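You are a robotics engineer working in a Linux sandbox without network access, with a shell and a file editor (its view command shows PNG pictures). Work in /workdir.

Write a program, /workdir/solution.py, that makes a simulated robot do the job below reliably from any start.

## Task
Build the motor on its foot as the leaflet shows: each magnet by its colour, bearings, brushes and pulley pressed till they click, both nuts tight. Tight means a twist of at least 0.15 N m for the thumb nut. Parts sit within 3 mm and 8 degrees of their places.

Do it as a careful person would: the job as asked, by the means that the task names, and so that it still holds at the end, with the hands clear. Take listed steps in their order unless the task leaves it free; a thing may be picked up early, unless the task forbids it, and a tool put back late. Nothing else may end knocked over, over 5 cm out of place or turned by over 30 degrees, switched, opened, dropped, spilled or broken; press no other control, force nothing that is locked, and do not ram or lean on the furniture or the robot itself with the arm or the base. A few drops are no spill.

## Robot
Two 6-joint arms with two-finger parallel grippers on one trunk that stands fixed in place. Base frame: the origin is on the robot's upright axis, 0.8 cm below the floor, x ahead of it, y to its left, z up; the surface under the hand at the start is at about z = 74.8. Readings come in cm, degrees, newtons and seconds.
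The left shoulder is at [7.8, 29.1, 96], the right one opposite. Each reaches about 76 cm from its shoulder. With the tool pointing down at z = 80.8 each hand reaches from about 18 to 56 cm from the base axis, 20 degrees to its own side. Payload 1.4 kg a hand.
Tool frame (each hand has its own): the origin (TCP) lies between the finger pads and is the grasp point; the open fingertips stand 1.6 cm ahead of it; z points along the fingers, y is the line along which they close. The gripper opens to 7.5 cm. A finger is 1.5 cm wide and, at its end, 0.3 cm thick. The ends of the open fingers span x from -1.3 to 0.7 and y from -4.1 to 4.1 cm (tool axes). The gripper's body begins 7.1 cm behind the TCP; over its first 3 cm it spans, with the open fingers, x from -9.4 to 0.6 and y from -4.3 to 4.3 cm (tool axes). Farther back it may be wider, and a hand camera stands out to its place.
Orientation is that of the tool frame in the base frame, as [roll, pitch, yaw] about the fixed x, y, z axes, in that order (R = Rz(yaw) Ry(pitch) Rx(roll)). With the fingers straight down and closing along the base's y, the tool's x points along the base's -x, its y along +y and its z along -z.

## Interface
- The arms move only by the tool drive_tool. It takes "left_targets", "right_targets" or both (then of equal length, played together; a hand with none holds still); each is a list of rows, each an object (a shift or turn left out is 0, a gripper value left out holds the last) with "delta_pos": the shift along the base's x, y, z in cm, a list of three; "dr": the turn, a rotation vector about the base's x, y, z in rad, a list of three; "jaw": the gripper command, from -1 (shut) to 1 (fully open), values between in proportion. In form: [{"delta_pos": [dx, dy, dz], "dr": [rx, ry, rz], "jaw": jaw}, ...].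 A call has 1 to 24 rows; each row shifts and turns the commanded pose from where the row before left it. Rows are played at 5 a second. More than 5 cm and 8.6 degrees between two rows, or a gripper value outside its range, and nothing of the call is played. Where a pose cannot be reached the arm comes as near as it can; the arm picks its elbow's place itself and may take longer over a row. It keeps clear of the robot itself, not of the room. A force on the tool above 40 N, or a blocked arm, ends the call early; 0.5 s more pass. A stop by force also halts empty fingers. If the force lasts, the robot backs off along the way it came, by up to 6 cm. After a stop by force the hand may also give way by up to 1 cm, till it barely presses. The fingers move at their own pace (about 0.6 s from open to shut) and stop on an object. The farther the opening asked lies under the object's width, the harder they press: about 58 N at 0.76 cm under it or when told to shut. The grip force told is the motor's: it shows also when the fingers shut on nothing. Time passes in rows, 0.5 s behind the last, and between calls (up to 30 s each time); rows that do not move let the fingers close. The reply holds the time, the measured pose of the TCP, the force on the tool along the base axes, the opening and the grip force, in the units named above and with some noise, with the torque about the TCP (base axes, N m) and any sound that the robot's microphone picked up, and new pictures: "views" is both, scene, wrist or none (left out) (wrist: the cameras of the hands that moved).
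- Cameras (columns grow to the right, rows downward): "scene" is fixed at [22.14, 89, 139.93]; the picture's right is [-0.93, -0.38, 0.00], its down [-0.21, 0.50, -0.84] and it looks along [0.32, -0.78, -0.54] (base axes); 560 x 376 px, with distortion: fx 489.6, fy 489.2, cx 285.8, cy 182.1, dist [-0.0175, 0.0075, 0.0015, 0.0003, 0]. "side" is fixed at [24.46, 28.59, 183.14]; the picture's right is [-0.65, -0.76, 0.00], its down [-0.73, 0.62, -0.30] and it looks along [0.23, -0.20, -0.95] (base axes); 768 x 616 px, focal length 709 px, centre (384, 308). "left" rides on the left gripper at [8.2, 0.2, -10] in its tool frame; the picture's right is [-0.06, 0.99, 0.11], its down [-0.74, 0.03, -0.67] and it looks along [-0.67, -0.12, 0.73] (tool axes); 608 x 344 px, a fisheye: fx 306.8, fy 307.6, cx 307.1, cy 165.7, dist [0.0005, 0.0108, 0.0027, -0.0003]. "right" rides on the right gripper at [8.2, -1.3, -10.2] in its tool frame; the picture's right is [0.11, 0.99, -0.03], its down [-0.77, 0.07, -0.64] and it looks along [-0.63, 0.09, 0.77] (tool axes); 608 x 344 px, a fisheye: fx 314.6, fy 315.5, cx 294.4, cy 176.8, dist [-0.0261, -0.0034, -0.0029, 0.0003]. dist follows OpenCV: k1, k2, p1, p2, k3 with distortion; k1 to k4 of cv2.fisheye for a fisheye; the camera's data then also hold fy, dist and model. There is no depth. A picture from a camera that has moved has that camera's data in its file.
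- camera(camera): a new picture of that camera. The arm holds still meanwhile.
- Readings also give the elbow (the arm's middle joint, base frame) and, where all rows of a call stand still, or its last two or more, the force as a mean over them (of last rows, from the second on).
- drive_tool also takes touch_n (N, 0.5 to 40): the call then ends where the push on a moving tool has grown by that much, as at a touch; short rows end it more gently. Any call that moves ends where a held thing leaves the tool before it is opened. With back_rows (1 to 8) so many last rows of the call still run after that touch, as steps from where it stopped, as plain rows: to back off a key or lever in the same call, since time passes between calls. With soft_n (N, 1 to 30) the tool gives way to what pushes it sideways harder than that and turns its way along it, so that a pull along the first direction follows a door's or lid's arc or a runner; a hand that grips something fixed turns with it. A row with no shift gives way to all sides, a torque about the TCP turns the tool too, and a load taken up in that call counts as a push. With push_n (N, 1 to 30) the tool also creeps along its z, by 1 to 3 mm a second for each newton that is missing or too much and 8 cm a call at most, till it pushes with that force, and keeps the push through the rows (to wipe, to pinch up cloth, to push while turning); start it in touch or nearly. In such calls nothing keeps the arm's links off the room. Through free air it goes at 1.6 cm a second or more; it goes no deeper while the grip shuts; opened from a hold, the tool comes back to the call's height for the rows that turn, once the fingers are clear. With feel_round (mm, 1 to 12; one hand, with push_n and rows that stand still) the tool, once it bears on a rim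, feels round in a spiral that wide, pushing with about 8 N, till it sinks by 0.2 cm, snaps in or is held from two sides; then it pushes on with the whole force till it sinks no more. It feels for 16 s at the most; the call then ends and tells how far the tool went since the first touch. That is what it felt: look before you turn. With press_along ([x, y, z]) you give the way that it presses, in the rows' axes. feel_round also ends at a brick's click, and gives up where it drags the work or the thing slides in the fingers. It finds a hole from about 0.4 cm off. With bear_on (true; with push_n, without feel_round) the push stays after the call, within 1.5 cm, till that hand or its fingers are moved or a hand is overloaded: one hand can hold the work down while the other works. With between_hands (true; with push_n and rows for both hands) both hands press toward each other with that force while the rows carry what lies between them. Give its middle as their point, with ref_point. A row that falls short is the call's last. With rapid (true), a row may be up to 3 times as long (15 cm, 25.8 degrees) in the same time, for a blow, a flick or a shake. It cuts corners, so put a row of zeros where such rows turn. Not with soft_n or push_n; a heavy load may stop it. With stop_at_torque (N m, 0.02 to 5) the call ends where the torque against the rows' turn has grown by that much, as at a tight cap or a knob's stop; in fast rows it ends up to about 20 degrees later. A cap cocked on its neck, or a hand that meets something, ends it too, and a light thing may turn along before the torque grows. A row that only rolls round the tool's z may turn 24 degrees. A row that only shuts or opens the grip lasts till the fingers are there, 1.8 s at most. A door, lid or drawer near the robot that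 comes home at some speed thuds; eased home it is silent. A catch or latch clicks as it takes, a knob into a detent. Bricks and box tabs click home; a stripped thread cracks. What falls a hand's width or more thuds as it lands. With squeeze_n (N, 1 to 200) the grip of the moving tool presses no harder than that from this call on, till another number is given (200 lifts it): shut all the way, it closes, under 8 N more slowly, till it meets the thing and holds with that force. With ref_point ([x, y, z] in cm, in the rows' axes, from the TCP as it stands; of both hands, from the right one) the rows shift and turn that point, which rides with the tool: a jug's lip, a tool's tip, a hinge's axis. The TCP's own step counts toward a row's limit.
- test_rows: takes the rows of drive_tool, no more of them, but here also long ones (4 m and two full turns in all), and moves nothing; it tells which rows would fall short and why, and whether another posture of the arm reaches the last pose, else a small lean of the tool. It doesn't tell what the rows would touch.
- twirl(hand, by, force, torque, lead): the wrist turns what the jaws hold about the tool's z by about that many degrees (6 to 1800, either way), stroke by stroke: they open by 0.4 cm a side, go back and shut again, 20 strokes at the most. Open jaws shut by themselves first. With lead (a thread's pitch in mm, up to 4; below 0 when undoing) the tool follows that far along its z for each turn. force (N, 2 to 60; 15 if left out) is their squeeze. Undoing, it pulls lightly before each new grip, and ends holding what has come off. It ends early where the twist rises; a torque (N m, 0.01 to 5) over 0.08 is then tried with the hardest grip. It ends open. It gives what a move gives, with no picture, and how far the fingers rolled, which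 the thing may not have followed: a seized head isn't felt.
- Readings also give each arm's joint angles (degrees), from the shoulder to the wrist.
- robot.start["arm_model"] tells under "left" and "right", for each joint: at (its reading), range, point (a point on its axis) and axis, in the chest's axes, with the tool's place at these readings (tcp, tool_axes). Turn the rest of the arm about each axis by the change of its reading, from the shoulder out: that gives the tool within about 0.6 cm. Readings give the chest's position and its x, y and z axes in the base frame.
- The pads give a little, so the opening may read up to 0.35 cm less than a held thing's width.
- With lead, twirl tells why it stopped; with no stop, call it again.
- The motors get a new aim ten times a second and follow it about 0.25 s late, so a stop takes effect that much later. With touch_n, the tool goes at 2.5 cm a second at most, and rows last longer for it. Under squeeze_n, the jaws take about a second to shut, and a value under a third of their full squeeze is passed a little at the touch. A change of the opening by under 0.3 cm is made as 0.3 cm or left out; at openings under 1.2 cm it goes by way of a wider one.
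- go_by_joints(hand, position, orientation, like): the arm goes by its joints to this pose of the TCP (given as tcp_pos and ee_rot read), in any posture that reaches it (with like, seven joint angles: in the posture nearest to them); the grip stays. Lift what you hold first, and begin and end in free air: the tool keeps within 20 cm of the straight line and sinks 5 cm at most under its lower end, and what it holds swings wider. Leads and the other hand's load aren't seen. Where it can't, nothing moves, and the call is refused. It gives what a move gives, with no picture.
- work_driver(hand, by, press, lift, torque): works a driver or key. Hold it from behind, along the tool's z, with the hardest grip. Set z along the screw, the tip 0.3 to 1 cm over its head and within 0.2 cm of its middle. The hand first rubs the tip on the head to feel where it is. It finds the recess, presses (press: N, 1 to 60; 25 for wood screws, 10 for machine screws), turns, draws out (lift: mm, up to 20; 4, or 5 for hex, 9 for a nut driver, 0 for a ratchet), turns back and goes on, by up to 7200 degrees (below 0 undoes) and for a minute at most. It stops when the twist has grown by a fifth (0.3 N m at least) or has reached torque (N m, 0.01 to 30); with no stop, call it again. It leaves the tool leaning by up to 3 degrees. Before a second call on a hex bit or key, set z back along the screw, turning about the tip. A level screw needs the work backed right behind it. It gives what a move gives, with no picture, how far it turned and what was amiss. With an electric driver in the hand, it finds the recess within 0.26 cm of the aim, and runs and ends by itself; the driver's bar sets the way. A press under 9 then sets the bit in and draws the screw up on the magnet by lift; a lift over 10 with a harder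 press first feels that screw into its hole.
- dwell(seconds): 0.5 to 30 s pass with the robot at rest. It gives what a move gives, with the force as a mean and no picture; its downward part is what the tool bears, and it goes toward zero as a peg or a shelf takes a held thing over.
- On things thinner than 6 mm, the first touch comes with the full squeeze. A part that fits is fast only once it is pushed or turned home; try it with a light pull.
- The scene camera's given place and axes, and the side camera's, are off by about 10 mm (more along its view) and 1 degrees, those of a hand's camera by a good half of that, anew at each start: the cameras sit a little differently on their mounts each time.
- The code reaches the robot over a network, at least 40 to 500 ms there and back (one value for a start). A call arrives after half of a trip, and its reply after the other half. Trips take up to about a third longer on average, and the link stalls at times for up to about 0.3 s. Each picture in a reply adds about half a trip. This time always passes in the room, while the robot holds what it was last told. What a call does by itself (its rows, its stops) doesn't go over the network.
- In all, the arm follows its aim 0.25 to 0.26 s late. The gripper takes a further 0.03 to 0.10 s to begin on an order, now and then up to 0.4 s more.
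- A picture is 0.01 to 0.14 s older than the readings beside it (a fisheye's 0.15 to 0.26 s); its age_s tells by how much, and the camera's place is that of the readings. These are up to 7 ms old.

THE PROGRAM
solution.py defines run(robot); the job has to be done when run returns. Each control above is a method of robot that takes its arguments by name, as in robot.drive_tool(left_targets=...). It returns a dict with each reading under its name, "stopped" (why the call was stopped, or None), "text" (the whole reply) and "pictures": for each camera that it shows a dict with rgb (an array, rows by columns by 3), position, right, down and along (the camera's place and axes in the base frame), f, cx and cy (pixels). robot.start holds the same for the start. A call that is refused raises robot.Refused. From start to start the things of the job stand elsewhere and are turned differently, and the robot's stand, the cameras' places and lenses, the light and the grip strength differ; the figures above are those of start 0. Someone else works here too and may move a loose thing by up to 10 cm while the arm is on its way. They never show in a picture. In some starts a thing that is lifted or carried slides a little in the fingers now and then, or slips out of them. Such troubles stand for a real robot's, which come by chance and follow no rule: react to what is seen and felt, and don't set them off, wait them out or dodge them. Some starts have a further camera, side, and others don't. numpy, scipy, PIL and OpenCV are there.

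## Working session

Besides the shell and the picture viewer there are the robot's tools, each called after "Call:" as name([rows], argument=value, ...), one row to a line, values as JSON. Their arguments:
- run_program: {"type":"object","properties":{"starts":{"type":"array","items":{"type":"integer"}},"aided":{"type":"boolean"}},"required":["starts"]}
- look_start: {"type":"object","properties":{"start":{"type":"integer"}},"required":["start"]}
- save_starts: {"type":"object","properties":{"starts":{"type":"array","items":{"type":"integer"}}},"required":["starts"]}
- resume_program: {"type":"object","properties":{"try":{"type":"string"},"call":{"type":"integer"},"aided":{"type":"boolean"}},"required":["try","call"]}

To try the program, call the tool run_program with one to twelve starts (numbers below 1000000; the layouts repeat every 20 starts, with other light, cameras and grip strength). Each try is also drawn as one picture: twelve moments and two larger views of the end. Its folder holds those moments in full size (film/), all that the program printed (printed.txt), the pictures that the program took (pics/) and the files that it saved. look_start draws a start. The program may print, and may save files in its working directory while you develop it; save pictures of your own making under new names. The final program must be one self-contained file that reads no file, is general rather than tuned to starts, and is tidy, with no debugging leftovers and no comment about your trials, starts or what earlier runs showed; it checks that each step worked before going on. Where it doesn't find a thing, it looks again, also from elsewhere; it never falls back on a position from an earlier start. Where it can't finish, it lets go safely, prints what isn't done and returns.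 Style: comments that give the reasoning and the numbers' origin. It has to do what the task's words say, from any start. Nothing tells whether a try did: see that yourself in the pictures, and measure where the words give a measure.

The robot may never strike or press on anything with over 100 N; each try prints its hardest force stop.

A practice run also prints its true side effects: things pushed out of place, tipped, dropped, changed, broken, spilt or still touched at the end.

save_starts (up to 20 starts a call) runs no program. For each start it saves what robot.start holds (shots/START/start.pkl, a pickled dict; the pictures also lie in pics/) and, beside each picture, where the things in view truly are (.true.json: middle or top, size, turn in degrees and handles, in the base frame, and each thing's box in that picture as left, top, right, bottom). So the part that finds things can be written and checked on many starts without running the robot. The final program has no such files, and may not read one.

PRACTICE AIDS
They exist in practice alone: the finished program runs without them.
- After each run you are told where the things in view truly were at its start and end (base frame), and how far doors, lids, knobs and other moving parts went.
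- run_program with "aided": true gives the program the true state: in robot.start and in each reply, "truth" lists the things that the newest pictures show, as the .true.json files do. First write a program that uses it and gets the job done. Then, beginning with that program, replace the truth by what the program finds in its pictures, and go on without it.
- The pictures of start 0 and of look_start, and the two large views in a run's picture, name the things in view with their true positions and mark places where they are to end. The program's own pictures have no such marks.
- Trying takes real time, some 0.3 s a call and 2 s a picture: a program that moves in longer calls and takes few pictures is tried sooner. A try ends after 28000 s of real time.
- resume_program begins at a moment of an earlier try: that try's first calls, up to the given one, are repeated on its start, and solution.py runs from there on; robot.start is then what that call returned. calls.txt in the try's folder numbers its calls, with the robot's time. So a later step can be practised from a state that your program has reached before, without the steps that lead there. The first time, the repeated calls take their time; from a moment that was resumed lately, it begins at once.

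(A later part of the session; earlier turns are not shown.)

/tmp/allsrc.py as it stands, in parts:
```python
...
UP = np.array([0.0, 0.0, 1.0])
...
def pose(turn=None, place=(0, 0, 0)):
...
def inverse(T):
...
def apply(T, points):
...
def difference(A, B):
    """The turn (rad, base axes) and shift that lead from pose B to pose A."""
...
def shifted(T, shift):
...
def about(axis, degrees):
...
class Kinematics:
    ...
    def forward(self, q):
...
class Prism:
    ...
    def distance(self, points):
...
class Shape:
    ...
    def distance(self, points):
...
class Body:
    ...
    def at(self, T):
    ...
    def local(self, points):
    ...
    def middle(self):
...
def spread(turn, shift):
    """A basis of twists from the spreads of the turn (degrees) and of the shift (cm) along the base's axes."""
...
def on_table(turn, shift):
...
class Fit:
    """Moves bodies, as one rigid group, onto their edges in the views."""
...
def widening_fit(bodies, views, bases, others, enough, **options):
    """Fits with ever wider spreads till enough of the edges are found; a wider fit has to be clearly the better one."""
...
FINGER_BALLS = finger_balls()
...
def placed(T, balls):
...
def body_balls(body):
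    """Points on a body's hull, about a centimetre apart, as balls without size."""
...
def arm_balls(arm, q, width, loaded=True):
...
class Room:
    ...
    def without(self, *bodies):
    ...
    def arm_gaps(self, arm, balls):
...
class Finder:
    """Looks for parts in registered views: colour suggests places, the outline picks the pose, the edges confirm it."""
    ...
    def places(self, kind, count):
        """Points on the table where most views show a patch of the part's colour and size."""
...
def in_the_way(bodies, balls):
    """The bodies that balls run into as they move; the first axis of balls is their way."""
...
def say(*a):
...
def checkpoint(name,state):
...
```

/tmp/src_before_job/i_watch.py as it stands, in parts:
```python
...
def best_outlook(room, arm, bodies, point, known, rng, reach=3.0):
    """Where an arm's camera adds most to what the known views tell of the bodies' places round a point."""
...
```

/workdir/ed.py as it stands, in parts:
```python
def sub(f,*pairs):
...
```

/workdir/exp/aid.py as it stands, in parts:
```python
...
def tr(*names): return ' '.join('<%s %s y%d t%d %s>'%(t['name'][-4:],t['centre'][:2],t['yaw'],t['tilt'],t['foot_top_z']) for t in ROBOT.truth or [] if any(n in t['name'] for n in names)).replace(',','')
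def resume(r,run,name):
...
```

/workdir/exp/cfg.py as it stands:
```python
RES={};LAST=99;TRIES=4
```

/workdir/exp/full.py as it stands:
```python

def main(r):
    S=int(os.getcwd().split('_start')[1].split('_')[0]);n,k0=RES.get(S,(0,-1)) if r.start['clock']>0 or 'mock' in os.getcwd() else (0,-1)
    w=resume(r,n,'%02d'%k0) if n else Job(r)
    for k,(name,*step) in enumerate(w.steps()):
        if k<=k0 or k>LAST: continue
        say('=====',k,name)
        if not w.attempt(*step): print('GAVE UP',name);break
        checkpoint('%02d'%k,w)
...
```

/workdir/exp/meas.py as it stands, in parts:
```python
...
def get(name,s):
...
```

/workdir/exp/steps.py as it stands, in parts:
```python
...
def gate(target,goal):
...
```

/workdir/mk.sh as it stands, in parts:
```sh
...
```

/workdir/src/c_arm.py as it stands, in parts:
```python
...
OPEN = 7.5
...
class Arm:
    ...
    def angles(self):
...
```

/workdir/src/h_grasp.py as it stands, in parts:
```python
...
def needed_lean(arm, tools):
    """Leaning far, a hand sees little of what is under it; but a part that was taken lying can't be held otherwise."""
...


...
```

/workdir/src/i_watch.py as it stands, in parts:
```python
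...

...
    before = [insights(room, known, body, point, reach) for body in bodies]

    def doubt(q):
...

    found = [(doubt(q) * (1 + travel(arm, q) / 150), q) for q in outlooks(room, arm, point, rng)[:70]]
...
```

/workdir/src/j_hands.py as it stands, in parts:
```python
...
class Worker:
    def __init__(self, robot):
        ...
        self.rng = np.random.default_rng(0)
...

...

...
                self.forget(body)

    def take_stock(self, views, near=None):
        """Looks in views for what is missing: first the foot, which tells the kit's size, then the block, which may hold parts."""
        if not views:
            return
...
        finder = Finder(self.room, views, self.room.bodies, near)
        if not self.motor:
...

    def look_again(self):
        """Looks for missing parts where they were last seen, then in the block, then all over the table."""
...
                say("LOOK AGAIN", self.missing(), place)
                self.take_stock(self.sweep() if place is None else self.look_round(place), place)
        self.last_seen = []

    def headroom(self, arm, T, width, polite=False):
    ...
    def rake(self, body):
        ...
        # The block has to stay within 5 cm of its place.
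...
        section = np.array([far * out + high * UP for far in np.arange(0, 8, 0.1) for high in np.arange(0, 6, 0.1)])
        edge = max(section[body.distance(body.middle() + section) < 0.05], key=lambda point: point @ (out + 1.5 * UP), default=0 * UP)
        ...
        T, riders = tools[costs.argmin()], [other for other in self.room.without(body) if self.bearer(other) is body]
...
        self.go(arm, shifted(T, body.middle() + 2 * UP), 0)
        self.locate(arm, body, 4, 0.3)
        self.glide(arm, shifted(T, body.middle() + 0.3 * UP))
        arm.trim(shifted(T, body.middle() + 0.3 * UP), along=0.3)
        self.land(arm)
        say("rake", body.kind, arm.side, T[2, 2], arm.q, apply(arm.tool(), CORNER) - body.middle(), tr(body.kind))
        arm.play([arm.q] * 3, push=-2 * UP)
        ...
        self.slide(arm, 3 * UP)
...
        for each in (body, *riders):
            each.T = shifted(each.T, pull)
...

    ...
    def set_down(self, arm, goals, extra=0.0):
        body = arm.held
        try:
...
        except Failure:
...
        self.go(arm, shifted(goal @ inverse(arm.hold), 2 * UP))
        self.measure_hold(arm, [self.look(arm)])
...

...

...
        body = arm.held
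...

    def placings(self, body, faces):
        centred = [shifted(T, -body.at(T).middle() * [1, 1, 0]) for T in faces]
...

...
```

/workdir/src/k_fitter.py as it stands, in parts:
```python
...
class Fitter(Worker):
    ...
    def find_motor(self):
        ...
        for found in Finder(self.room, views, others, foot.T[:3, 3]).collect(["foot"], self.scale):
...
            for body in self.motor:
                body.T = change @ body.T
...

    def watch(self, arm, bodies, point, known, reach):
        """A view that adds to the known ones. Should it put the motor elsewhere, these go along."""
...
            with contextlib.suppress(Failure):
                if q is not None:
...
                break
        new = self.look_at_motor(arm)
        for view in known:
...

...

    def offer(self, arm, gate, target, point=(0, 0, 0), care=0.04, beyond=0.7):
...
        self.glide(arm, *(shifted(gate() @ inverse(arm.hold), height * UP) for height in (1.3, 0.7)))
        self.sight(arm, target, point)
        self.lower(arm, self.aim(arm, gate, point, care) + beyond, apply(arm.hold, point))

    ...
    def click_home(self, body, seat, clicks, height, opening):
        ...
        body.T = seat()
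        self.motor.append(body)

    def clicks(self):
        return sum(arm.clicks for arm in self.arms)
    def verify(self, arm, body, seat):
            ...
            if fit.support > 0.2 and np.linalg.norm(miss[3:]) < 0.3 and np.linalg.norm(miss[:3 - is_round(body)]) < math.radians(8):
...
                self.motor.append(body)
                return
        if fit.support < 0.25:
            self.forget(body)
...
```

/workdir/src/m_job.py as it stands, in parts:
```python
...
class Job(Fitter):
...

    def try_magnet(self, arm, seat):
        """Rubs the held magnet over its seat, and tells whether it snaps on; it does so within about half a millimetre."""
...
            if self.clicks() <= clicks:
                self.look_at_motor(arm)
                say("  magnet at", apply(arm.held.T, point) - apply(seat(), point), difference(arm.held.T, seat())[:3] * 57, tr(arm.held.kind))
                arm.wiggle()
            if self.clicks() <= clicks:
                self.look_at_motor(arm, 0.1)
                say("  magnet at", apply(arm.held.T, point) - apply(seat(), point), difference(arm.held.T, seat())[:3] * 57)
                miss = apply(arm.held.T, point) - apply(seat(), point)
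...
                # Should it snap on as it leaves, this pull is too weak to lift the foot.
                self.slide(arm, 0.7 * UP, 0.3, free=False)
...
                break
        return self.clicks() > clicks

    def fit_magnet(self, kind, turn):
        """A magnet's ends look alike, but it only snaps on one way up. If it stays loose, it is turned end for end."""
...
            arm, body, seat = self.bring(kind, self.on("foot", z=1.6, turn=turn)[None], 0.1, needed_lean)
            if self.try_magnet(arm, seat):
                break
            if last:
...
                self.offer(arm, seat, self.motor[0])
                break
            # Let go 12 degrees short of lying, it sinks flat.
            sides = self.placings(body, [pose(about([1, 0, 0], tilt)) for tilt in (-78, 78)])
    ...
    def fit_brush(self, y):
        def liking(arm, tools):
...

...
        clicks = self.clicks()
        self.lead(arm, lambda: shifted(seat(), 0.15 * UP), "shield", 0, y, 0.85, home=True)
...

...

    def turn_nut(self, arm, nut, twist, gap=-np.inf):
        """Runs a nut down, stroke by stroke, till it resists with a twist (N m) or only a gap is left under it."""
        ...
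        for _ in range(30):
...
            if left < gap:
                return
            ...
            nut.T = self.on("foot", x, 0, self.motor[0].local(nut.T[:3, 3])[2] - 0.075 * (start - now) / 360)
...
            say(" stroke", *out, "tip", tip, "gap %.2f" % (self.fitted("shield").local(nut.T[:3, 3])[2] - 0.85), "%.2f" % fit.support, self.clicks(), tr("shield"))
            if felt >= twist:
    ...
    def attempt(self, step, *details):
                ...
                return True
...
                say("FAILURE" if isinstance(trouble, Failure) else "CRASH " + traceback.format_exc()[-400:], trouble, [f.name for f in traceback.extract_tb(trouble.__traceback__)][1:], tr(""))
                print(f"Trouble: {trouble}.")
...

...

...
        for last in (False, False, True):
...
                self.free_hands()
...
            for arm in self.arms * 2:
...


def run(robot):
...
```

```bash
cd /workdir; python3 - <<'E'
from ed import *
between('src/i_watch.py','def best_outlook(',None,'''def best_outlooks(room, arm, bodies, point, known, rng, reach):
    """Where an arm's camera adds most to what the known views tell of the bodies' places round a point; None is where it is."""
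    before = [insights(room, known, body, point, reach) for body in bodies]

    def doubt(q):
        view, apart = Outlook(arm, arm.kin.forward(q), OPEN), room.arm_gaps(arm, arm_balls(arm, q, OPEN)).min()
        variance = sum(np.trace(np.linalg.inv(H + insight(view, body, room.bodies, point, reach))) for body, H in zip(bodies, before))
        return variance * np.interp(apart, [0.5, 1.5, 4], [100, 1.6, 1])

    found = [(doubt(q) * (1 + travel(arm, q) / 150), q) for q in outlooks(room, arm, point, rng)[:70]]
    if arm.width > OPEN - 0.5:
        found.append((0.8 * doubt(arm.angles()), None))
    return [q for _, q in sorted(found, key=lambda pair: pair[0])]
''')
sub('src/k_fitter.py',
"""        q, before = best_outlook(self.room, arm, bodies, point, known, self.rng, reach), self.motor[0].T
        if q is not None:
            self.go(arm, q, OPEN)
""","""        before = self.motor[0].T
        for q in best_outlooks(self.room, arm, bodies, point, known, self.rng, reach)[:8]:
            with contextlib.suppress(Failure):
                if q is not None:
                    self.go(arm, q, OPEN, polite=True)
                break
""",
"""            change = found.T @ inverse(foot.T)
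""","""            # Once parts hide its coloured marks, the foot looks the same after half a turn.
            flipped = len(self.motor) > 2 and found.T[:3, 0] @ foot.T[:3, 0] < 0
            change = found.T @ pose(about(UP, 180 * flipped)) @ inverse(foot.T)
""",
"""                self.motor.append(body)
                return
        if fit.support < 0.25:""","""                # The can and the shield have less play in their seats than the measurement has.
                body.T = seat if body.kind in ("can", "shield") else body.T
                self.motor.append(body)
                return
        if fit.support < 0.25:""")
sub('src/j_hands.py',
"self.scale, self.turners, self.sway = None, {}, 1.5","self.scale, self.turners, self.sway, self.block_drawn = None, {}, 1.5, False",
"""        if not views:
            return
        finder = Finder(""","""        if not views:
            return
        self.review(views)
        finder = Finder(""",
"""    def take_stock(self""",'''    def review(self, views):
        """Forgets the loose things that views from near by don't show in their places."""
        for body in self.room.without(*self.motor, *(arm.held for arm in self.arms)):
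            near = [view for view in views if np.linalg.norm(view.T[:3, 3] - body.middle()) < 45]
            fit = Fit([body.at(body.T)], near, on_table(2, 0.15), self.room.without(body))
            if fit.count > 25 and fit.support < 0.27:
                say("review: lost", body.kind, "%.2f" % fit.support, fit.count, body.middle(), tr(body.kind))
                self.forget(body)

    def take_stock(self''',
"""        places = self.last_seen + [body.middle() for body in self.room.bodies if body.kind == "block" and "brush" in self.missing()]
        self.last_seen = []
        for place in [*places, None]:
            if self.missing():
                say("LOOK AGAIN", self.missing(), place)
                self.take_stock(self.sweep() if place is None else self.look_round(place), place)
""","""        last_resorts = [body.middle() for body in self.room.bodies if body.kind == "block" and "brush" in self.missing()] + [None]
        for _ in range(8):
            if self.missing() and (self.last_seen or last_resorts):
                place = (self.last_seen or last_resorts).pop(0)
                say("LOOK AGAIN", self.missing(), place)
                self.take_stock(self.sweep() if place is None else self.look_round(place), place)
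        self.last_seen = []
""",
"""        pull = -out * (3.0 * (not body.tried) if body.kind == "block" else 7.5)
""","""        pull = -out * (3.0 * (not self.block_drawn) if body.kind == "block" else 7.5)
""",
"""        body.tried |= body.kind == "block"
""","""        self.block_drawn |= body.kind == "block"
""",
"""        self.go(arm, shifted(T, body.middle() + 2 * UP), 0)
        fit = self.locate(arm, body, 4, 0.3)
""","""        track = np.array([body_balls(body) + np.r_[share * pull, 0.8] for share in np.linspace(0, 1, 8)])
        blockers = in_the_way([other for other in self.loose() if other not in (body, *riders)], track)
        if blockers and len(self.keep_free) < 2:
            return self.put_aside(blockers, np.vstack(track))
        self.go(arm, shifted(T, body.middle() + 2 * UP), 0)
        self.locate(arm, body, 4, 0.3)
""",
"""arm.q, "sup %.2f" % fit.support, apply(arm.tool(), CORNER)""","arm.q, apply(arm.tool(), CORNER)",
"""        body, goal = arm.held, self.best_goal(arm, goals, extra)
""","""        body = arm.held
        try:
            goal = self.best_goal(arm, goals, extra)
        except Failure:
            goal = self.best_goal(arm, *self.rough_stops(arm))
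            say("ROUGH STOP")
""",
"""    def placings(self""",'''    def rough_stops(self, arm):
        """Poses in which the held part touches the table anyhow, and what it costs that it has to tip from there to rest."""
        body = arm.held
        faces = downward(0, np.zeros(9), np.arange(-15, 46, 7.5)) @ arm.hold
        poses = self.placings(body, faces)
        tips = [10 * np.linalg.norm(difference(resting(body.at(T), 0.0), T)[:3]) for T in faces]
        return poses, np.resize(np.repeat(tips, 12), len(poses))

    def placings(self''')
between('src/m_job.py','    def try_magnet(self','            # Let go 12 degrees','''    def try_magnet(self, arm, seat):
        """Rubs the held magnet over its seat, and tells whether it snaps on; it does so within about half a millimetre."""
        clicks, point, rubs = self.clicks(), np.array([0, 2, 0]) * self.scale, 0
        # The shoulder lowers it on a slant, so it is centred somewhere between its seat and the top of the boss beside that.
        for height in (0.2, 0.45, 0.0, 0.6, 0.3):
            self.offer(arm, lambda: shifted(seat(), height * UP), self.motor[0], point, 0.05, height + 0.7)
            if self.clicks() <= clicks:
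                self.look_at_motor(arm)
                say("  magnet at", apply(arm.held.T, point) - apply(seat(), point), difference(arm.held.T, seat())[:3] * 57, tr(arm.held.kind))
                arm.wiggle()
            if self.clicks() <= clicks:
                self.look_at_motor(arm, 0.1)
                say("  magnet at", apply(arm.held.T, point) - apply(seat(), point), difference(arm.held.T, seat())[:3] * 57)
                miss = apply(arm.held.T, point) - apply(seat(), point)
                rubs += miss[2] < 0.25 and np.linalg.norm(miss) < 0.35
                # Should it snap on as it leaves, this pull is too weak to lift the foot.
                self.slide(arm, 0.7 * UP, 0.3, free=False)
            if self.clicks() > clicks or rubs == 2:
                break
        return self.clicks() > clicks

    def fit_magnet(self, kind, turn):
        """A magnet's ends look alike, but it only snaps on one way up. If it stays loose, it is turned end for end."""
        for last in (False, False, False, True):
            arm, body, seat = self.bring(kind, self.on("foot", z=1.6, turn=turn)[None], 0.1, needed_lean)
            if self.try_magnet(arm, seat):
                break
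            if last:
                self.flaws.append(f"the {kind} stands in its place but hasn't snapped on")
                self.offer(arm, seat, self.motor[0])
                break
''')
sub('src/k_fitter.py',
'''point=(0, 0, 0), care=0.04):
        """Measures and aims the held part above the pose gate(), and lowers it by 7 mm more than it takes to get there."""''',
'''point=(0, 0, 0), care=0.04, beyond=0.7):
        """Measures and aims the held part above the pose gate(), and lowers it to some cm beyond that."""''',
"self.aim(arm, gate, point, care) + 0.7","self.aim(arm, gate, point, care) + beyond")
sub('src/j_hands.py',"self.motor, self.keep_free, self.last_seen = [], [], []","self.motor, self.keep_free, self.last_seen, self.flaws = [], [], [], []")
sub('src/m_job.py',
"""        arm, body, seat = self.bring("brush", spun(self.on("shield", y=y, z=-0.82), 2), 1.67, needed_lean)
""","""        def liking(arm, tools):
            # The shaft would just fit between the fingers, but they would catch on it as they come down.
            between = self.fitted("armature").distance(placed(tools, FINGER_BALLS * [1, 0, 1, 1])[..., :3]).min(1) < 0.5
            return np.where(between, np.inf, needed_lean(arm, tools))

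        arm, body, seat = self.bring("brush", spun(self.on("shield", y=y, z=-0.82), 2), 1.67, liking)
""",
"""            fit = Fit([nut], views, spread(0, (0, 0, 0.1)), self.room.without(nut))
""","""            fit = widening_fit([nut], views, [spread(0, (0, 0, far)) for far in (0.1, 0.3)], self.room.without(nut), 0.35)
            nut.T = shifted(nut.T, -min(self.gap_under(nut), 0) * UP)
""",
"""            left = self.fitted("shield").local(nut.T[:3, 3])[2] - 0.85
""","""            left = self.gap_under(nut)
""",
"""    def turn_nut(self""",'''    def gap_under(self, nut):
        return self.fitted("shield").local(nut.T[:3, 3])[2] - 0.85

    def turn_nut(self''')
sub('src/h_grasp.py',"    return np.minimum((lean(tools) / 24) ** 2, 3)","    return np.minimum((lean(tools) / 24) ** 2, 2.3 + (lean(tools) / 50) ** 2)")
open('src/m_job.py','a').write('''
    def build(self):
        """Does the steps in the leaflet's order, as far as they work. Returns the names of those that are left."""
        steps = self.steps()
        while steps and self.attempt(*steps[0][1:]):
            steps.pop(0)
        return [step[0] for step in steps]

    def withdraw(self):
        """Lays down what the hands hold and takes them clear of the work."""
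        for last in (False, False, True):
            with contextlib.suppress(Failure, self.robot.Refused):
                self.free_hands()
            # One arm may have to go before the other can.
            for arm in self.arms * 2:
                with contextlib.suppress(Failure, self.robot.Refused):
                    if last or not arm.held:
                        self.park(arm)


def run(robot):
    job = Job(robot)
    left = job.build()
    job.withdraw()
    print("Not done: " + "; ".join(job.flaws + left) + "." if job.flaws or left else "The motor is built.")
''')
sub('src/m_job.py',"            except (Failure, self.robot.Refused) as trouble:","            except Exception as trouble:               # whatever went wrong, a fresh look is the way on",
'say("FAILURE", trouble,','say("FAILURE" if isinstance(trouble, Failure) else "CRASH " + traceback.format_exc()[-400:], trouble,')
open('exp/full.py','w').write('''
def main(r):
    S=int(os.getcwd().split('_start')[1].split('_')[0]);n,k0=RES.get(S,(0,-1)) if r.start['clock']>0 or 'mock' in os.getcwd() else (0,-1)
    w=resume(r,n,'%02d'%k0) if n else Job(r)
    for k,(name,*step) in enumerate(w.steps()):
        if k<=k0 or k>LAST: continue
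        say('=====',k,name)
        if not w.attempt(*step): print('GAVE UP',name);break
        checkpoint('%02d'%k,w)
    w.withdraw()
    print('clicks',w.clicks(),w.flaws)
''')
E
sed -i 's/^Body.tried=False;.*/Worker.flaws=[];Worker.block_drawn=False/' exp/aid.py; sed -n '/def free_hands/,/def attempt/p' src/m_job.py; cat mkall.sh; sh mk.sh exp/aid.py exp/full.py exp/cfg.py
```

```text
    def free_hands(self):
        """Lays down on the table whatever the hands still hold."""
        for arm in self.arms:
            body = arm.held
            arm.held = None
            arm.grip()
            if body in self.loose() and arm.width > arm.grasp.width - 0.6:
                arm.held = body
                self.go(arm, HOME)
                self.set_down(arm, self.stops(body))
            elif body or arm.reply[arm.side + "_grip_force"] > 5:
                arm.grip(min(arm.width + 1, OPEN))
                if body in self.loose():
                    body.T = arm.tool() @ arm.hold
                    self.forget(body)

    def attempt(self, step, *details):
# mock many starts
printf '%s\n' "$@" | xargs -P2 -I{} sh -c 'OMP_NUM_THREADS=1 N=2000 python3 mock.py {} > /tmp/m{}.txt 2>&1'
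for s in "$@"; do echo "S$s: $(grep -E "${G:-drag |make room|CRASH|NOROUTE|OUTLOOK|Error|FAIL|GAVE}" /tmp/m$s.txt | sed 's/^#[0-9]* t[0-9]* //; s/ <.*//; s/  */ /g' | cut -c1-${C:-130} | uniq | head -${T:-8} | tr '\n' '|') $(tail -2 /tmp/m$s.txt | head -1 | cut -d' ' -f1)"; done
```

```bash
cd /workdir; python3 - <<'E'
from ed import *
sub('src/m_job.py',"                self.go(arm, HOME)\n","")
E
grep -n 'best_outlook\|OUTLOOK' exp/mockx.py mock.py | cut -c1-160; sh mk.sh exp/aid.py exp/full.py exp/cfg.py; time sh mkall.sh 10 9
```

```text
exp/mockx.py:20:    if len(o)<3: print('OUTLOOKS',len(o),arm.side,point,arm.other.angles().round(),arm.other.tool()[:3,0].round(2))
S10: GAVE UP the lower bearing|drag 3.3 [33. 3.] 180 w 3.6 ['bearing'] 0s|CRASH tion.py", line 2282, in look_at_motor|AttributeError: 'View' object has no attribute 'sure'|CRASH tion.py", line 2282, in look_at_motor|AttributeError: 'View' object has no attribute 'sure'|CRASH tion.py", line 2282, in look_at_motor|AttributeError: 'View' object has no attribute 'sure'| #215
S9: GAVE UP the lower bearing|drag 10.7 [35. 9.] -30 w 3.3 ['spacer', 'red magnet', 'fan'] 2s|drag 2.1 [33. 6.] -15 w 3.3 [] 0s|CRASH tion.py", line 2282, in look_at_motor|AttributeError: 'View' object has no attribute 'sure'|CRASH tion.py", line 2282, in look_at_motor|AttributeError: 'View' object has no attribute 'sure'|CRASH tion.py", line 2282, in look_at_motor| #279
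real	0m19.024s
user	0m29.783s
sys	0m1.763s
```

```bash
cd /workdir; sed -i 's/^Worker.flaws=\[\];/View.sure=True;Worker.flaws=[];/' exp/aid.py; sh mk.sh exp/aid.py exp/full.py exp/cfg.py; time sh mkall.sh 10 9
```

```text
S10: GAVE UP tightening the nuts|drag 3.3 [33. 3.] 180 w 3.6 ['bearing'] 0s|FAILURE the nut doesn't come tight ['tighten_nuts', 'turn_nut']| #4135
S9: GAVE UP tightening the nuts|drag 10.7 [35. 9.] -30 w 3.3 ['spacer', 'red magnet', 'fan'] 2s|drag 2.1 [33. 6.] -15 w 3.3 [] 0s|FAILURE the nut doesn't come tight ['tighten_nuts', 'turn_nut']| #4628
real	4m10.127s
user	8m13.196s
sys	0m2.177s
```

Call:
run_program(starts=[21,27,32,33,34,35,36,37,39], aided=true)

```text
start 21: the program ran to its end; ended at 3420 s after 2160 calls; force stops 3, the hardest at 41 N; side effects: none; picture: runs/031_start21/film.png
truly, at the start (base frame, cm): motor foot middle [54.9, -9.0, 78.1], turned -102.0 degrees; copper armature middle [38.0, -29.0, 78.8], turned -38.0 degrees; brass spacer middle [35.5, -38.9, 73.7], turned -147.0 degrees; steel motor can middle [43.1, -5.1, 76.4], turned -51.0 degrees; end shield middle [64.3, 6.6, 73.9], turned -54.0 degrees; cooling fan middle [59.6, 25.0, 74.3], turned -93.0 degrees; ball bearing middle [37.8, -13.1, 73.7], turned -141.0 degrees; red magnet middle [63.9, -9.7, 74.0], turned -59.0 degrees; blue magnet middle [42.0, -41.0, 74.0], turned -70.0 degrees; ball bearing middle [49.4, -32.6, 73.7], turned 49.0 degrees; yellow carbon brush middle [61.3, -23.8, 74.3], turned -130.0 degrees; yellow carbon brush middle [59.7, -32.8, 75.5], turned 80.0 degrees; thumb nut middle [34.3, -35.0, 73.9], turned 80.0 degrees; thumb nut middle [39.2, 4.9, 73.9], turned 130.0 degrees; black pulley middle [50.8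, 9.6, 74.0], turned -120.0 degrees; parts block middle [60.6, -27.9, 74.5], turned -100.0 degrees
truly, at the end (base frame, cm): motor foot middle [36.1, -0.3, 78.1], turned -176.0 degrees; copper armature middle [36.1, -0.3, 80.6], turned 80.0 degrees; brass spacer middle [36.1, -0.4, 80.6], turned -54.0 degrees; steel motor can middle [36.1, -0.3, 78.0], turned -46.0 degrees; end shield middle [36.1, -0.3, 81.8], turned 4.0 degrees; cooling fan middle [36.1, -0.3, 83.7], turned -131.0 degrees; ball bearing middle [36.1, -0.3, 75.4], turned 153.0 degrees; red magnet middle [36.0, 1.4, 77.1], turned -175.0 degrees; blue magnet middle [36.3, -2.0, 77.1], turned -175.0 degrees; ball bearing middle [36.1, -0.3, 82.3], turned 94.0 degrees; yellow carbon brush middle [36.0, 1.6, 81.7], turned 5.0 degrees; yellow carbon brush middle [36.2, -2.3, 81.7], turned -176.0 degrees; thumb nut middle [32.2, -0.6, 82.6], turned -12.0 degrees; thumb nut middle [40.1, 0.0, 82.6], turned -59.0 degrees; black pulley middle [36.1, -0.3, 85.5], turned -150.0 degrees; parts block middle [60.4, -27.9, 74.5], turned -101.0 degrees
Trouble: the blue magnet didn't stay where it was set down.
clicks 7 []

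start 27: the program ran to its end; ended at 6612 s after 3650 calls; force stops 0; side effects: none; picture: runs/031_start27/film.png
truly, at the start (base frame, cm): motor foot middle [55.1, 3.9, 79.8], turned -88.0 degrees; copper armature middle [41.6, -9.3, 80.5], turned -23.0 degrees; brass spacer middle [62.2, -31.9, 75.2], turned 116.0 degrees; steel motor can middle [65.8, 26.6, 78.0], turned 66.0 degrees; end shield middle [50.9, 36.0, 75.4], turned -89.0 degrees; cooling fan middle [42.5, 18.0, 75.8], turned 3.0 degrees; ball bearing middle [30.3, -7.2, 75.2], turned 132.0 degrees; red magnet middle [37.4, 8.5, 75.6], turned 113.0 degrees; blue magnet middle [43.6, -28.4, 75.6], turned -111.0 degrees; ball bearing middle [37.2, -22.1, 75.2], turned -65.0 degrees; yellow carbon brush middle [56.8, -7.3, 75.2], turned -147.0 degrees; yellow carbon brush middle [58.0, -24.4, 77.1], turned 85.0 degrees; thumb nut middle [55.3, 18.6, 75.4], turned -46.0 degrees; thumb nut middle [46.8, -10.8, 75.4], turned -88.0 degrees; black pulley middle [42.8, 30.7, 75.5], turned 118.0 degrees
truly, at the end (base frame, cm): motor foot middle [34.8, 5.1, 79.8], turned 2.0 degrees; copper armature middle [34.8, 5.1, 82.4], turned 17.0 degrees; brass spacer middle [34.8, 5.1, 82.4], turned 157.0 degrees; steel motor can middle [34.7, 5.1, 79.7], turned 57.0 degrees; end shield middle [34.8, 5.1, 83.7], turned -177.0 degrees; cooling fan middle [42.5, 18.0, 75.8], turned 3.0 degrees; ball bearing middle [34.8, 5.1, 77.0], turned 54.0 degrees; red magnet middle [34.8, 3.3, 78.8], turned 2.0 degrees; blue magnet middle [34.7, 6.9, 78.8], turned 3.0 degrees; ball bearing middle [34.8, 5.1, 84.3], turned -18.0 degrees; yellow carbon brush middle [34.9, 3.1, 83.6], turned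 -178.0 degrees; yellow carbon brush middle [34.7, 7.2, 83.6], turned -176.0 degrees; thumb nut middle [29.4, 8.6, 76.7], turned 155.0 degrees; thumb nut middle [38.9, 5.3, 84.6], turned -16.0 degrees; black pulley middle [42.7, 24.3, 75.5], turned 117.0 degrees; parts block middle [58.3, -19.2, 76.0], turned -96.0 degrees
Trouble: the red magnet slipped out.
Trouble: the nut doesn't come tight.
Trouble: the nut doesn't come tight.
Trouble: the nut doesn't come tight.
Trouble: the nut doesn't come tight.
GAVE UP tightening the nuts
clicks 6 []

start 32: the program ran to its end; ended at 3172 s after 2099 calls; force stops 0; side effects: none; picture: runs/031_start32/film.png
truly, at the start (base frame, cm): motor foot middle [62.0, 12.2, 78.1], turned -15.0 degrees; copper armature middle [48.2, -7.1, 78.7], turned -7.0 degrees; brass spacer middle [33.2, 22.8, 74.0], turned -59.0 degrees; steel motor can middle [51.3, 36.7, 76.5], turned -94.0 degrees; end shield middle [42.6, 24.3, 74.3], turned -167.0 degrees; cooling fan middle [50.7, 2.4, 74.6], turned 53.0 degrees; ball bearing middle [54.3, -17.4, 74.0], turned 156.0 degrees; red magnet middle [57.0, 0.6, 74.4], turned -17.0 degrees; blue magnet middle [68.2, 30.1, 74.4], turned 62.0 degrees; ball bearing middle [48.4, -22.0, 74.0], turned -19.0 degrees; yellow carbon brush middle [63.0, -8.0, 74.6], turned 72.0 degrees; yellow carbon brush middle [65.0, -16.8, 75.7], turned 100.0 degrees; thumb nut middle [44.6, 14.2, 74.3], turned -162.0 degrees; thumb nut middle [37.3, 37.2, 74.3], turned -146.0 degrees; black pulley middle [39.7, -12.2, 74.3], turned -104.0 degrees
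truly, at the end (base frame, cm): motor foot middle [36.1, 0.4, 78.1], turned -1.0 degrees; copper armature middle [36.1, 0.4, 80.4], turned 116.0 degrees; brass spacer middle [36.1, 0.4, 80.4], turned -109.0 degrees; steel motor can middle [36.1, 0.4, 78.0], turned -115.0 degrees; end shield middle [36.1, 0.4, 81.5], turned 179.0 degrees; cooling fan middle [36.1, 0.4, 83.3], turned -83.0 degrees; ball bearing middle [36.1, 0.4, 75.6], turned -124.0 degrees; red magnet middle [36.1, -1.2, 77.2], turned -3.0 degrees; blue magnet middle [36.1, 2.0, 77.2], turned -1.0 degrees; ball bearing middle [36.1, 0.4, 82.0], turned -1.0 degrees; yellow carbon brush middle [36.0, -1.5, 81.5], turned 179.0 degrees; yellow carbon brush middle [36.1, 2.2, 81.5], turned 178.0 degrees; thumb nut middle [39.7, 0.4, 82.2], turned 150.0 degrees; thumb nut middle [32.5, 0.5, 82.2], turned 96.0 degrees; black pulley middle [36.1, 0.4, 84.9], turned -136.0 degrees
Trouble: the foot slipped out.
Trouble: the blue magnet can't be brought into a good grasp.
Trouble: the blue magnet can't be brought into a good grasp.
Trouble: the pulley isn't where it was.
clicks 7 []

start 33: the program ran to its end; ended at 4011 s after 2078 calls; force stops 0; side effects: none; picture: runs/031_start33/film.png
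truly, at the start (base frame, cm): motor foot middle [58.5, 15.2, 79.4], turned -10.0 degrees; copper armature middle [51.4, -25.7, 80.1], turned -125.0 degrees; brass spacer middle [37.5, -6.5, 75.2], turned 127.0 degrees; steel motor can middle [39.1, 37.3, 77.8], turned -111.0 degrees; end shield middle [49.8, 37.1, 75.5], turned -66.0 degrees; cooling fan middle [34.7, 49.7, 75.8], turned -88.0 degrees; ball bearing middle [40.1, 13.1, 75.2], turned -13.0 degrees; red magnet middle [60.8, 30.2, 75.6], turned -31.0 degrees; blue magnet middle [39.0, 56.8, 75.6], turned 9.0 degrees; ball bearing middle [42.9, -11.0, 75.2], turned 59.0 degrees; yellow carbon brush middle [63.7, 3.0, 75.8], turned 172.0 degrees; yellow carbon brush middle [68.1, -10.0, 75.2], turned -28.0 degrees; thumb nut middle [50.7, -6.1, 75.5], turned -105.0 degrees; thumb nut middle [61.8, -18.1, 75.5], turned -91.0 degrees; black pulley middle [41.3, 26.5, 75.5], turned -95.0 degrees
truly, at the end (base frame, cm): motor foot middle [35.3, 4.5, 79.4], turned 8.0 degrees; copper armature middle [35.3, 4.5, 81.8], turned -64.0 degrees; brass spacer middle [35.3, 4.5, 81.9], turned -118.0 degrees; steel motor can middle [35.3, 4.5, 79.4], turned 141.0 degrees; end shield middle [35.3, 4.5, 83.0], turned 8.0 degrees; cooling fan middle [35.3, 4.5, 84.9], turned 148.0 degrees; ball bearing middle [35.3, 4.5, 76.9], turned -15.0 degrees; red magnet middle [35.5, 2.9, 78.5], turned 8.0 degrees; blue magnet middle [35.1, 6.2, 78.5], turned 8.0 degrees; ball bearing middle [35.3, 4.5, 83.5], turned 58.0 degrees; yellow carbon brush middle [35.6, 2.6, 83.0], turned -173.0 degrees; yellow carbon brush middle [35.1, 6.3, 83.0], turned 7.0 degrees; thumb nut middle [39.1, 5.0, 83.8], turned -128.0 degrees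; thumb nut middle [31.6, 4.0, 83.8], turned -146.0 degrees; black pulley middle [35.3, 4.5, 86.6], turned -162.0 degrees
Trouble: the foot slipped out.
Trouble: the red magnet isn't where it was.
Trouble: row 1 steps farther than a row can; nothing moved.
Trouble: the fingers missed the brush.
Trouble: the nut slipped out.
clicks 7 []

start 34: the program ran to its end; ended at 2867 s after 1525 calls; force stops 0; side effects: none; picture: runs/031_start34/film.png
truly, at the start (base frame, cm): motor foot middle [57.8, 1.3, 79.6], turned -43.0 degrees; copper armature middle [29.1, -2.3, 80.3], turned -129.0 degrees; brass spacer middle [63.5, -8.0, 75.0], turned -136.0 degrees; steel motor can middle [62.5, 40.3, 77.8], turned 32.0 degrees; end shield middle [32.9, 12.1, 75.2], turned 106.0 degrees; cooling fan middle [59.9, 15.6, 75.6], turned 109.0 degrees; ball bearing middle [37.5, -2.5, 75.0], turned -152.0 degrees; red magnet middle [49.3, 20.1, 75.3], turned -32.0 degrees; blue magnet middle [58.3, 24.5, 75.3], turned 162.0 degrees; ball bearing middle [51.2, -25.0, 75.0], turned 7.0 degrees; yellow carbon brush middle [60.8, -11.8, 75.0], turned 75.0 degrees; yellow carbon brush middle [51.9, -9.5, 75.6], turned -119.0 degrees; thumb nut middle [42.8, 30.6, 75.2], turned -119.0 degrees; thumb nut middle [39.4, -7.2, 75.2], turned 129.0 degrees; black pulley middle [40.8, -20.8, 75.3], turned -24.0 degrees; parts block middle [51.3, -13.3, 75.8], turned -96.0 degrees
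truly, at the end (base frame, cm): motor foot middle [33.9, 14.4, 79.6], turned 15.0 degrees; copper armature middle [33.9, 14.4, 82.2], turned -122.0 degrees; brass spacer middle [33.9, 14.4, 82.3], turned -111.0 degrees; steel motor can middle [33.9, 14.4, 79.5], turned -42.0 degrees; end shield middle [33.9, 14.4, 83.5], turned -165.0 degrees; cooling fan middle [59.7, 16.7, 75.6], turned 91.0 degrees; ball bearing middle [33.9, 14.4, 76.8], turned -161.0 degrees; red magnet middle [34.4, 12.7, 78.6], turned 15.0 degrees; blue magnet middle [33.4, 16.2, 78.6], turned 15.0 degrees; ball bearing middle [33.9, 14.4, 84.1], turned 167.0 degrees; yellow carbon brush middle [34.4, 12.4, 83.5], turned -164.0 degrees; yellow carbon brush middle [51.9, -9.5, 75.6], turned -119.0 degrees; thumb nut middle [42.8, 30.6, 75.2], turned -119.0 degrees; thumb nut middle [39.4, -7.2, 75.2], turned 129.0 degrees; black pulley middle [40.8, -20.8, 75.3], turned -24.0 degrees; parts block middle [51.3, -13.3, 75.8], turned -96.0 degrees
Trouble: the shield slipped out.
Trouble: no brush is found.
Trouble: no brush is found.
Trouble: no brush is found.
Trouble: no brush is found.
GAVE UP the second brush
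clicks 5 []

start 35: the program ran to its end; ended at 3813 s after 2307 calls; force stops 1, the hardest at 42 N; side effects: none; picture: runs/031_start35/film.png
truly, at the start (base frame, cm): motor foot middle [53.8, 0.2, 78.8], turned -56.0 degrees; copper armature middle [61.1, 20.4, 79.5], turned -14.0 degrees; brass spacer middle [40.8, -11.8, 74.3], turned -159.0 degrees; steel motor can middle [34.3, 19.3, 77.1], turned 105.0 degrees; end shield middle [35.2, -7.0, 74.6], turned 73.0 degrees; cooling fan middle [38.3, 36.1, 74.9], turned -82.0 degrees; ball bearing middle [50.5, -22.0, 74.3], turned -82.0 degrees; red magnet middle [44.2, 21.5, 74.7], turned -49.0 degrees; blue magnet middle [38.3, 27.7, 74.7], turned -17.0 degrees; ball bearing middle [42.0, -24.4, 74.3], turned -18.0 degrees; yellow carbon brush middle [58.6, -12.0, 74.9], turned -42.0 degrees; yellow carbon brush middle [59.8, -21.9, 76.2], turned 96.0 degrees; thumb nut middle [46.1, -8.6, 74.6], turned 1.0 degrees; thumb nut middle [42.5, -0.7, 74.6], turned 165.0 degrees; black pulley middle [56.2, 36.2, 74.6], turned 164.0 degrees; parts block middle [59.3, -16.7, 75.1], turned -84.0 degrees
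truly, at the end (base frame, cm): motor foot middle [35.5, 6.6, 78.8], turned -1.0 degrees; copper armature middle [35.5, 6.6, 81.3], turned -58.0 degrees; brass spacer middle [35.5, 6.6, 81.4], turned -108.0 degrees; steel motor can middle [35.5, 6.6, 78.7], turned 31.0 degrees; end shield middle [35.5, 6.6, 82.6], turned 179.0 degrees; cooling fan middle [35.5, 6.6, 84.6], turned -172.0 degrees; ball bearing middle [35.5, 6.6, 83.1], turned -53.0 degrees; red magnet middle [35.5, 4.9, 77.8], turned 0.0 degrees; blue magnet middle [35.5, 8.4, 77.8], turned 1.0 degrees; yellow carbon brush middle [35.5, 8.6, 82.6], turned -1.0 degrees; yellow carbon brush middle [35.4, 4.6, 82.6], turned 176.0 degrees; thumb nut middle [39.5, 6.6, 83.4], turned 170.0 degrees; thumb nut middle [31.5, 6.7, 83.4], turned -9.0 degrees; black pulley middle [35.5, 6.6, 86.4], turned 31.0 degrees; parts block middle [59.2, -16.6, 75.1], turned -84.0 degrees
Trouble: the armature slipped out.
Trouble: a straight move leaves the arm's reach.
Trouble: the brush can't be brought into a good grasp.
clicks 7 []

start 36: the program ran to its end; ended at 3543 s after 2011 calls; force stops 0; side effects: none; picture: runs/031_start36/film.png
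truly, at the start (base frame, cm): motor foot middle [52.2, -8.4, 79.0], turned 105.0 degrees; copper armature middle [36.6, -3.7, 79.7], turned 94.0 degrees; brass spacer middle [51.4, -44.9, 74.4], turned 85.0 degrees; steel motor can middle [42.7, 33.4, 77.3], turned 146.0 degrees; end shield middle [67.7, 8.0, 74.7], turned 92.0 degrees; cooling fan middle [61.4, 11.5, 75.1], turned 58.0 degrees; ball bearing middle [48.6, -25.0, 74.4], turned 157.0 degrees; red magnet middle [40.4, 7.5, 74.8], turned -176.0 degrees; blue magnet middle [53.6, 5.0, 74.8], turned -103.0 degrees; ball bearing middle [35.0, -28.1, 74.4], turned -65.0 degrees; yellow carbon brush middle [58.9, -25.3, 76.4], turned 116.0 degrees; yellow carbon brush middle [60.8, -29.2, 76.4], turned 110.0 degrees; thumb nut middle [38.4, -40.3, 74.7], turned 41.0 degrees; thumb nut middle [33.1, -10.4, 74.7], turned -118.0 degrees; black pulley middle [66.9, 37.3, 74.8], turned 11.0 degrees; parts block middle [58.5, -24.5, 75.3], turned -64.0 degrees
truly, at the end (base frame, cm): motor foot middle [37.2, -0.5, 79.0], turned -179.0 degrees; copper armature middle [37.1, -0.5, 81.6], turned 140.0 degrees; brass spacer middle [37.2, -0.5, 81.7], turned 124.0 degrees; steel motor can middle [37.2, -0.6, 79.0], turned 125.0 degrees; end shield middle [37.1, -0.5, 82.9], turned -180.0 degrees; cooling fan middle [37.1, -0.5, 84.9], turned 44.0 degrees; ball bearing middle [37.2, -0.5, 76.2], turned 180.0 degrees; red magnet middle [37.1, 1.3, 78.0], turned -178.0 degrees; blue magnet middle [37.2, -2.3, 78.0], turned 179.0 degrees; ball bearing middle [37.1, -0.5, 83.5], turned -96.0 degrees; yellow carbon brush middle [37.1, -2.5, 82.9], turned -178.0 degrees; yellow carbon brush middle [37.1, 1.6, 82.9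], turned 179.0 degrees; thumb nut middle [41.3, -0.4, 83.7], turned 132.0 degrees; thumb nut middle [33.1, -0.6, 83.7], turned 30.0 degrees; black pulley middle [37.1, -0.5, 86.8], turned -71.0 degrees; parts block middle [58.3, -24.6, 75.3], turned -64.0 degrees
Trouble: the brush can't be set down as it is held.
clicks 7 []

start 37: the program ran to its end; ended at 1541 s after 966 calls; force stops 0; side effects: none; picture: runs/031_start37/film.png
truly, at the start (base frame, cm): motor foot middle [53.1, 5.4, 78.0], turned 95.0 degrees; copper armature middle [37.5, 5.4, 78.7], turned 121.0 degrees; brass spacer middle [35.8, -22.9, 73.6], turned 169.0 degrees; steel motor can middle [31.6, 20.0, 76.3], turned 155.0 degrees; end shield middle [67.4, 45.3, 73.9], turned -1.0 degrees; cooling fan middle [52.7, 33.9, 74.2], turned -161.0 degrees; ball bearing middle [42.3, -4.3, 73.6], turned -38.0 degrees; red magnet middle [65.0, 22.2, 74.0], turned 176.0 degrees; blue magnet middle [55.5, 23.8, 74.0], turned -67.0 degrees; ball bearing middle [37.2, 14.1, 73.6], turned -118.0 degrees; yellow carbon brush middle [68.3, -10.0, 73.6], turned -18.0 degrees; yellow carbon brush middle [59.7, -19.1, 75.5], turned 101.0 degrees; thumb nut middle [45.8, -12.7, 73.9], turned 10.0 degrees; thumb nut middle [52.1, -19.2, 73.9], turned 77.0 degrees; black pulley middle [44.7, 27.1, 73.9], turned -70.0 degrees; parts block middle [58.7, -14.2, 74.4], turned -79.0 degrees
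truly, at the end (base frame, cm): motor foot middle [36.1, 1.9, 78.0], turned 179.0 degrees; copper armature middle [36.1, 1.9, 80.5], turned 112.0 degrees; brass spacer middle [36.0, 1.9, 80.5], turned -123.0 degrees; steel motor can middle [36.1, 2.0, 77.9], turned 75.0 degrees; end shield middle [36.1, 1.9, 81.7], turned -1.0 degrees; cooling fan middle [52.7, 33.9, 74.2], turned -161.0 degrees; ball bearing middle [36.1, 1.9, 82.2], turned 66.0 degrees; red magnet middle [36.1, 3.6, 77.0], turned 180.0 degrees; blue magnet middle [36.1, 0.2, 77.0], turned 179.0 degrees; ball bearing middle [36.1, 1.9, 75.3], turned -148.0 degrees; yellow carbon brush middle [68.3, -10.0, 73.6], turned -18.0 degrees; yellow carbon brush middle [36.1, 3.8, 81.6], turned 179.0 degrees; thumb nut middle [45.8, -12.7, 73.9], turned 10.0 degrees; thumb nut middle [52.1, -19.2, 73.9], turned 77.0 degrees; black pulley middle [44.7, 27.1, 73.9], turned -70.0 degrees; parts block middle [58.6, -14.3, 74.4], turned -80.0 degrees
Trouble: the can isn't where it was.
Trouble: no hand can get at the brush.
Trouble: no hand can get at the brush.
Trouble: no hand can get at the brush.
Trouble: no hand can get at the brush.
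GAVE UP the second brush
clicks 5 []

start 39: the program ran to its end; ended at 3616 s after 2117 calls; force stops 0; side effects: none; picture: runs/031_start39/film.png
truly, at the start (base frame, cm): motor foot middle [57.2, -7.1, 78.3], turned -121.0 degrees; copper armature middle [52.9, -47.3, 79.0], turned -30.0 degrees; brass spacer middle [49.4, -34.0, 73.9], turned 119.0 degrees; steel motor can middle [59.7, 38.6, 76.6], turned 146.0 degrees; end shield middle [54.8, 16.4, 74.2], turned -55.0 degrees; cooling fan middle [37.5, -34.6, 74.5], turned 138.0 degrees; ball bearing middle [47.2, -17.6, 73.9], turned -5.0 degrees; red magnet middle [38.8, 36.8, 74.3], turned 10.0 degrees; blue magnet middle [65.0, 18.0, 74.3], turned 102.0 degrees; ball bearing middle [34.5, -28.4, 73.9], turned -33.0 degrees; yellow carbon brush middle [49.6, -3.6, 73.9], turned 12.0 degrees; yellow carbon brush middle [54.8, -35.3, 75.8], turned 93.0 degrees; thumb nut middle [46.0, -28.9, 74.2], turned -95.0 degrees; thumb nut middle [74.7, 9.3, 74.2], turned 119.0 degrees; black pulley middle [45.2, 7.6, 74.2], turned 44.0 degrees; parts block middle [55.0, -30.4, 74.7], turned -92.0 degrees
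truly, at the end (base frame, cm): motor foot middle [34.0, -4.2, 78.3], turned -179.0 degrees; copper armature middle [34.0, -4.1, 80.7], turned 23.0 degrees; brass spacer middle [34.0, -4.2, 80.8], turned -160.0 degrees; steel motor can middle [34.0, -4.1, 78.2], turned 99.0 degrees; end shield middle [34.0, -4.1, 81.9], turned 0.0 degrees; cooling fan middle [34.0, -4.1, 83.9], turned 174.0 degrees; ball bearing middle [34.0, -4.2, 75.6], turned 65.0 degrees; red magnet middle [34.0, -2.5, 77.3], turned -178.0 degrees; blue magnet middle [34.1, -5.9, 77.3], turned -179.0 degrees; ball bearing middle [34.0, -4.1, 82.5], turned -10.0 degrees; yellow carbon brush middle [34.0, -2.2, 81.9], turned 1.0 degrees; yellow carbon brush middle [34.0, -6.1, 81.9], turned 1.0 degrees; thumb nut middle [30.2, -4.2, 82.7], turned 112.0 degrees; thumb nut middle [37.9, -4.1, 82.7], turned 159.0 degrees; black pulley middle [34.0, -4.1, 85.6], turned 39.0 degrees; parts block middle [54.5, -30.3, 74.7], turned -96.0 degrees
Trouble: the red magnet didn't stay where it was set down.
Trouble: the bearing isn't where it was.
Trouble: the brush can't be set down as it is held.
Trouble: the brush isn't where it was.
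clicks 7 []
```

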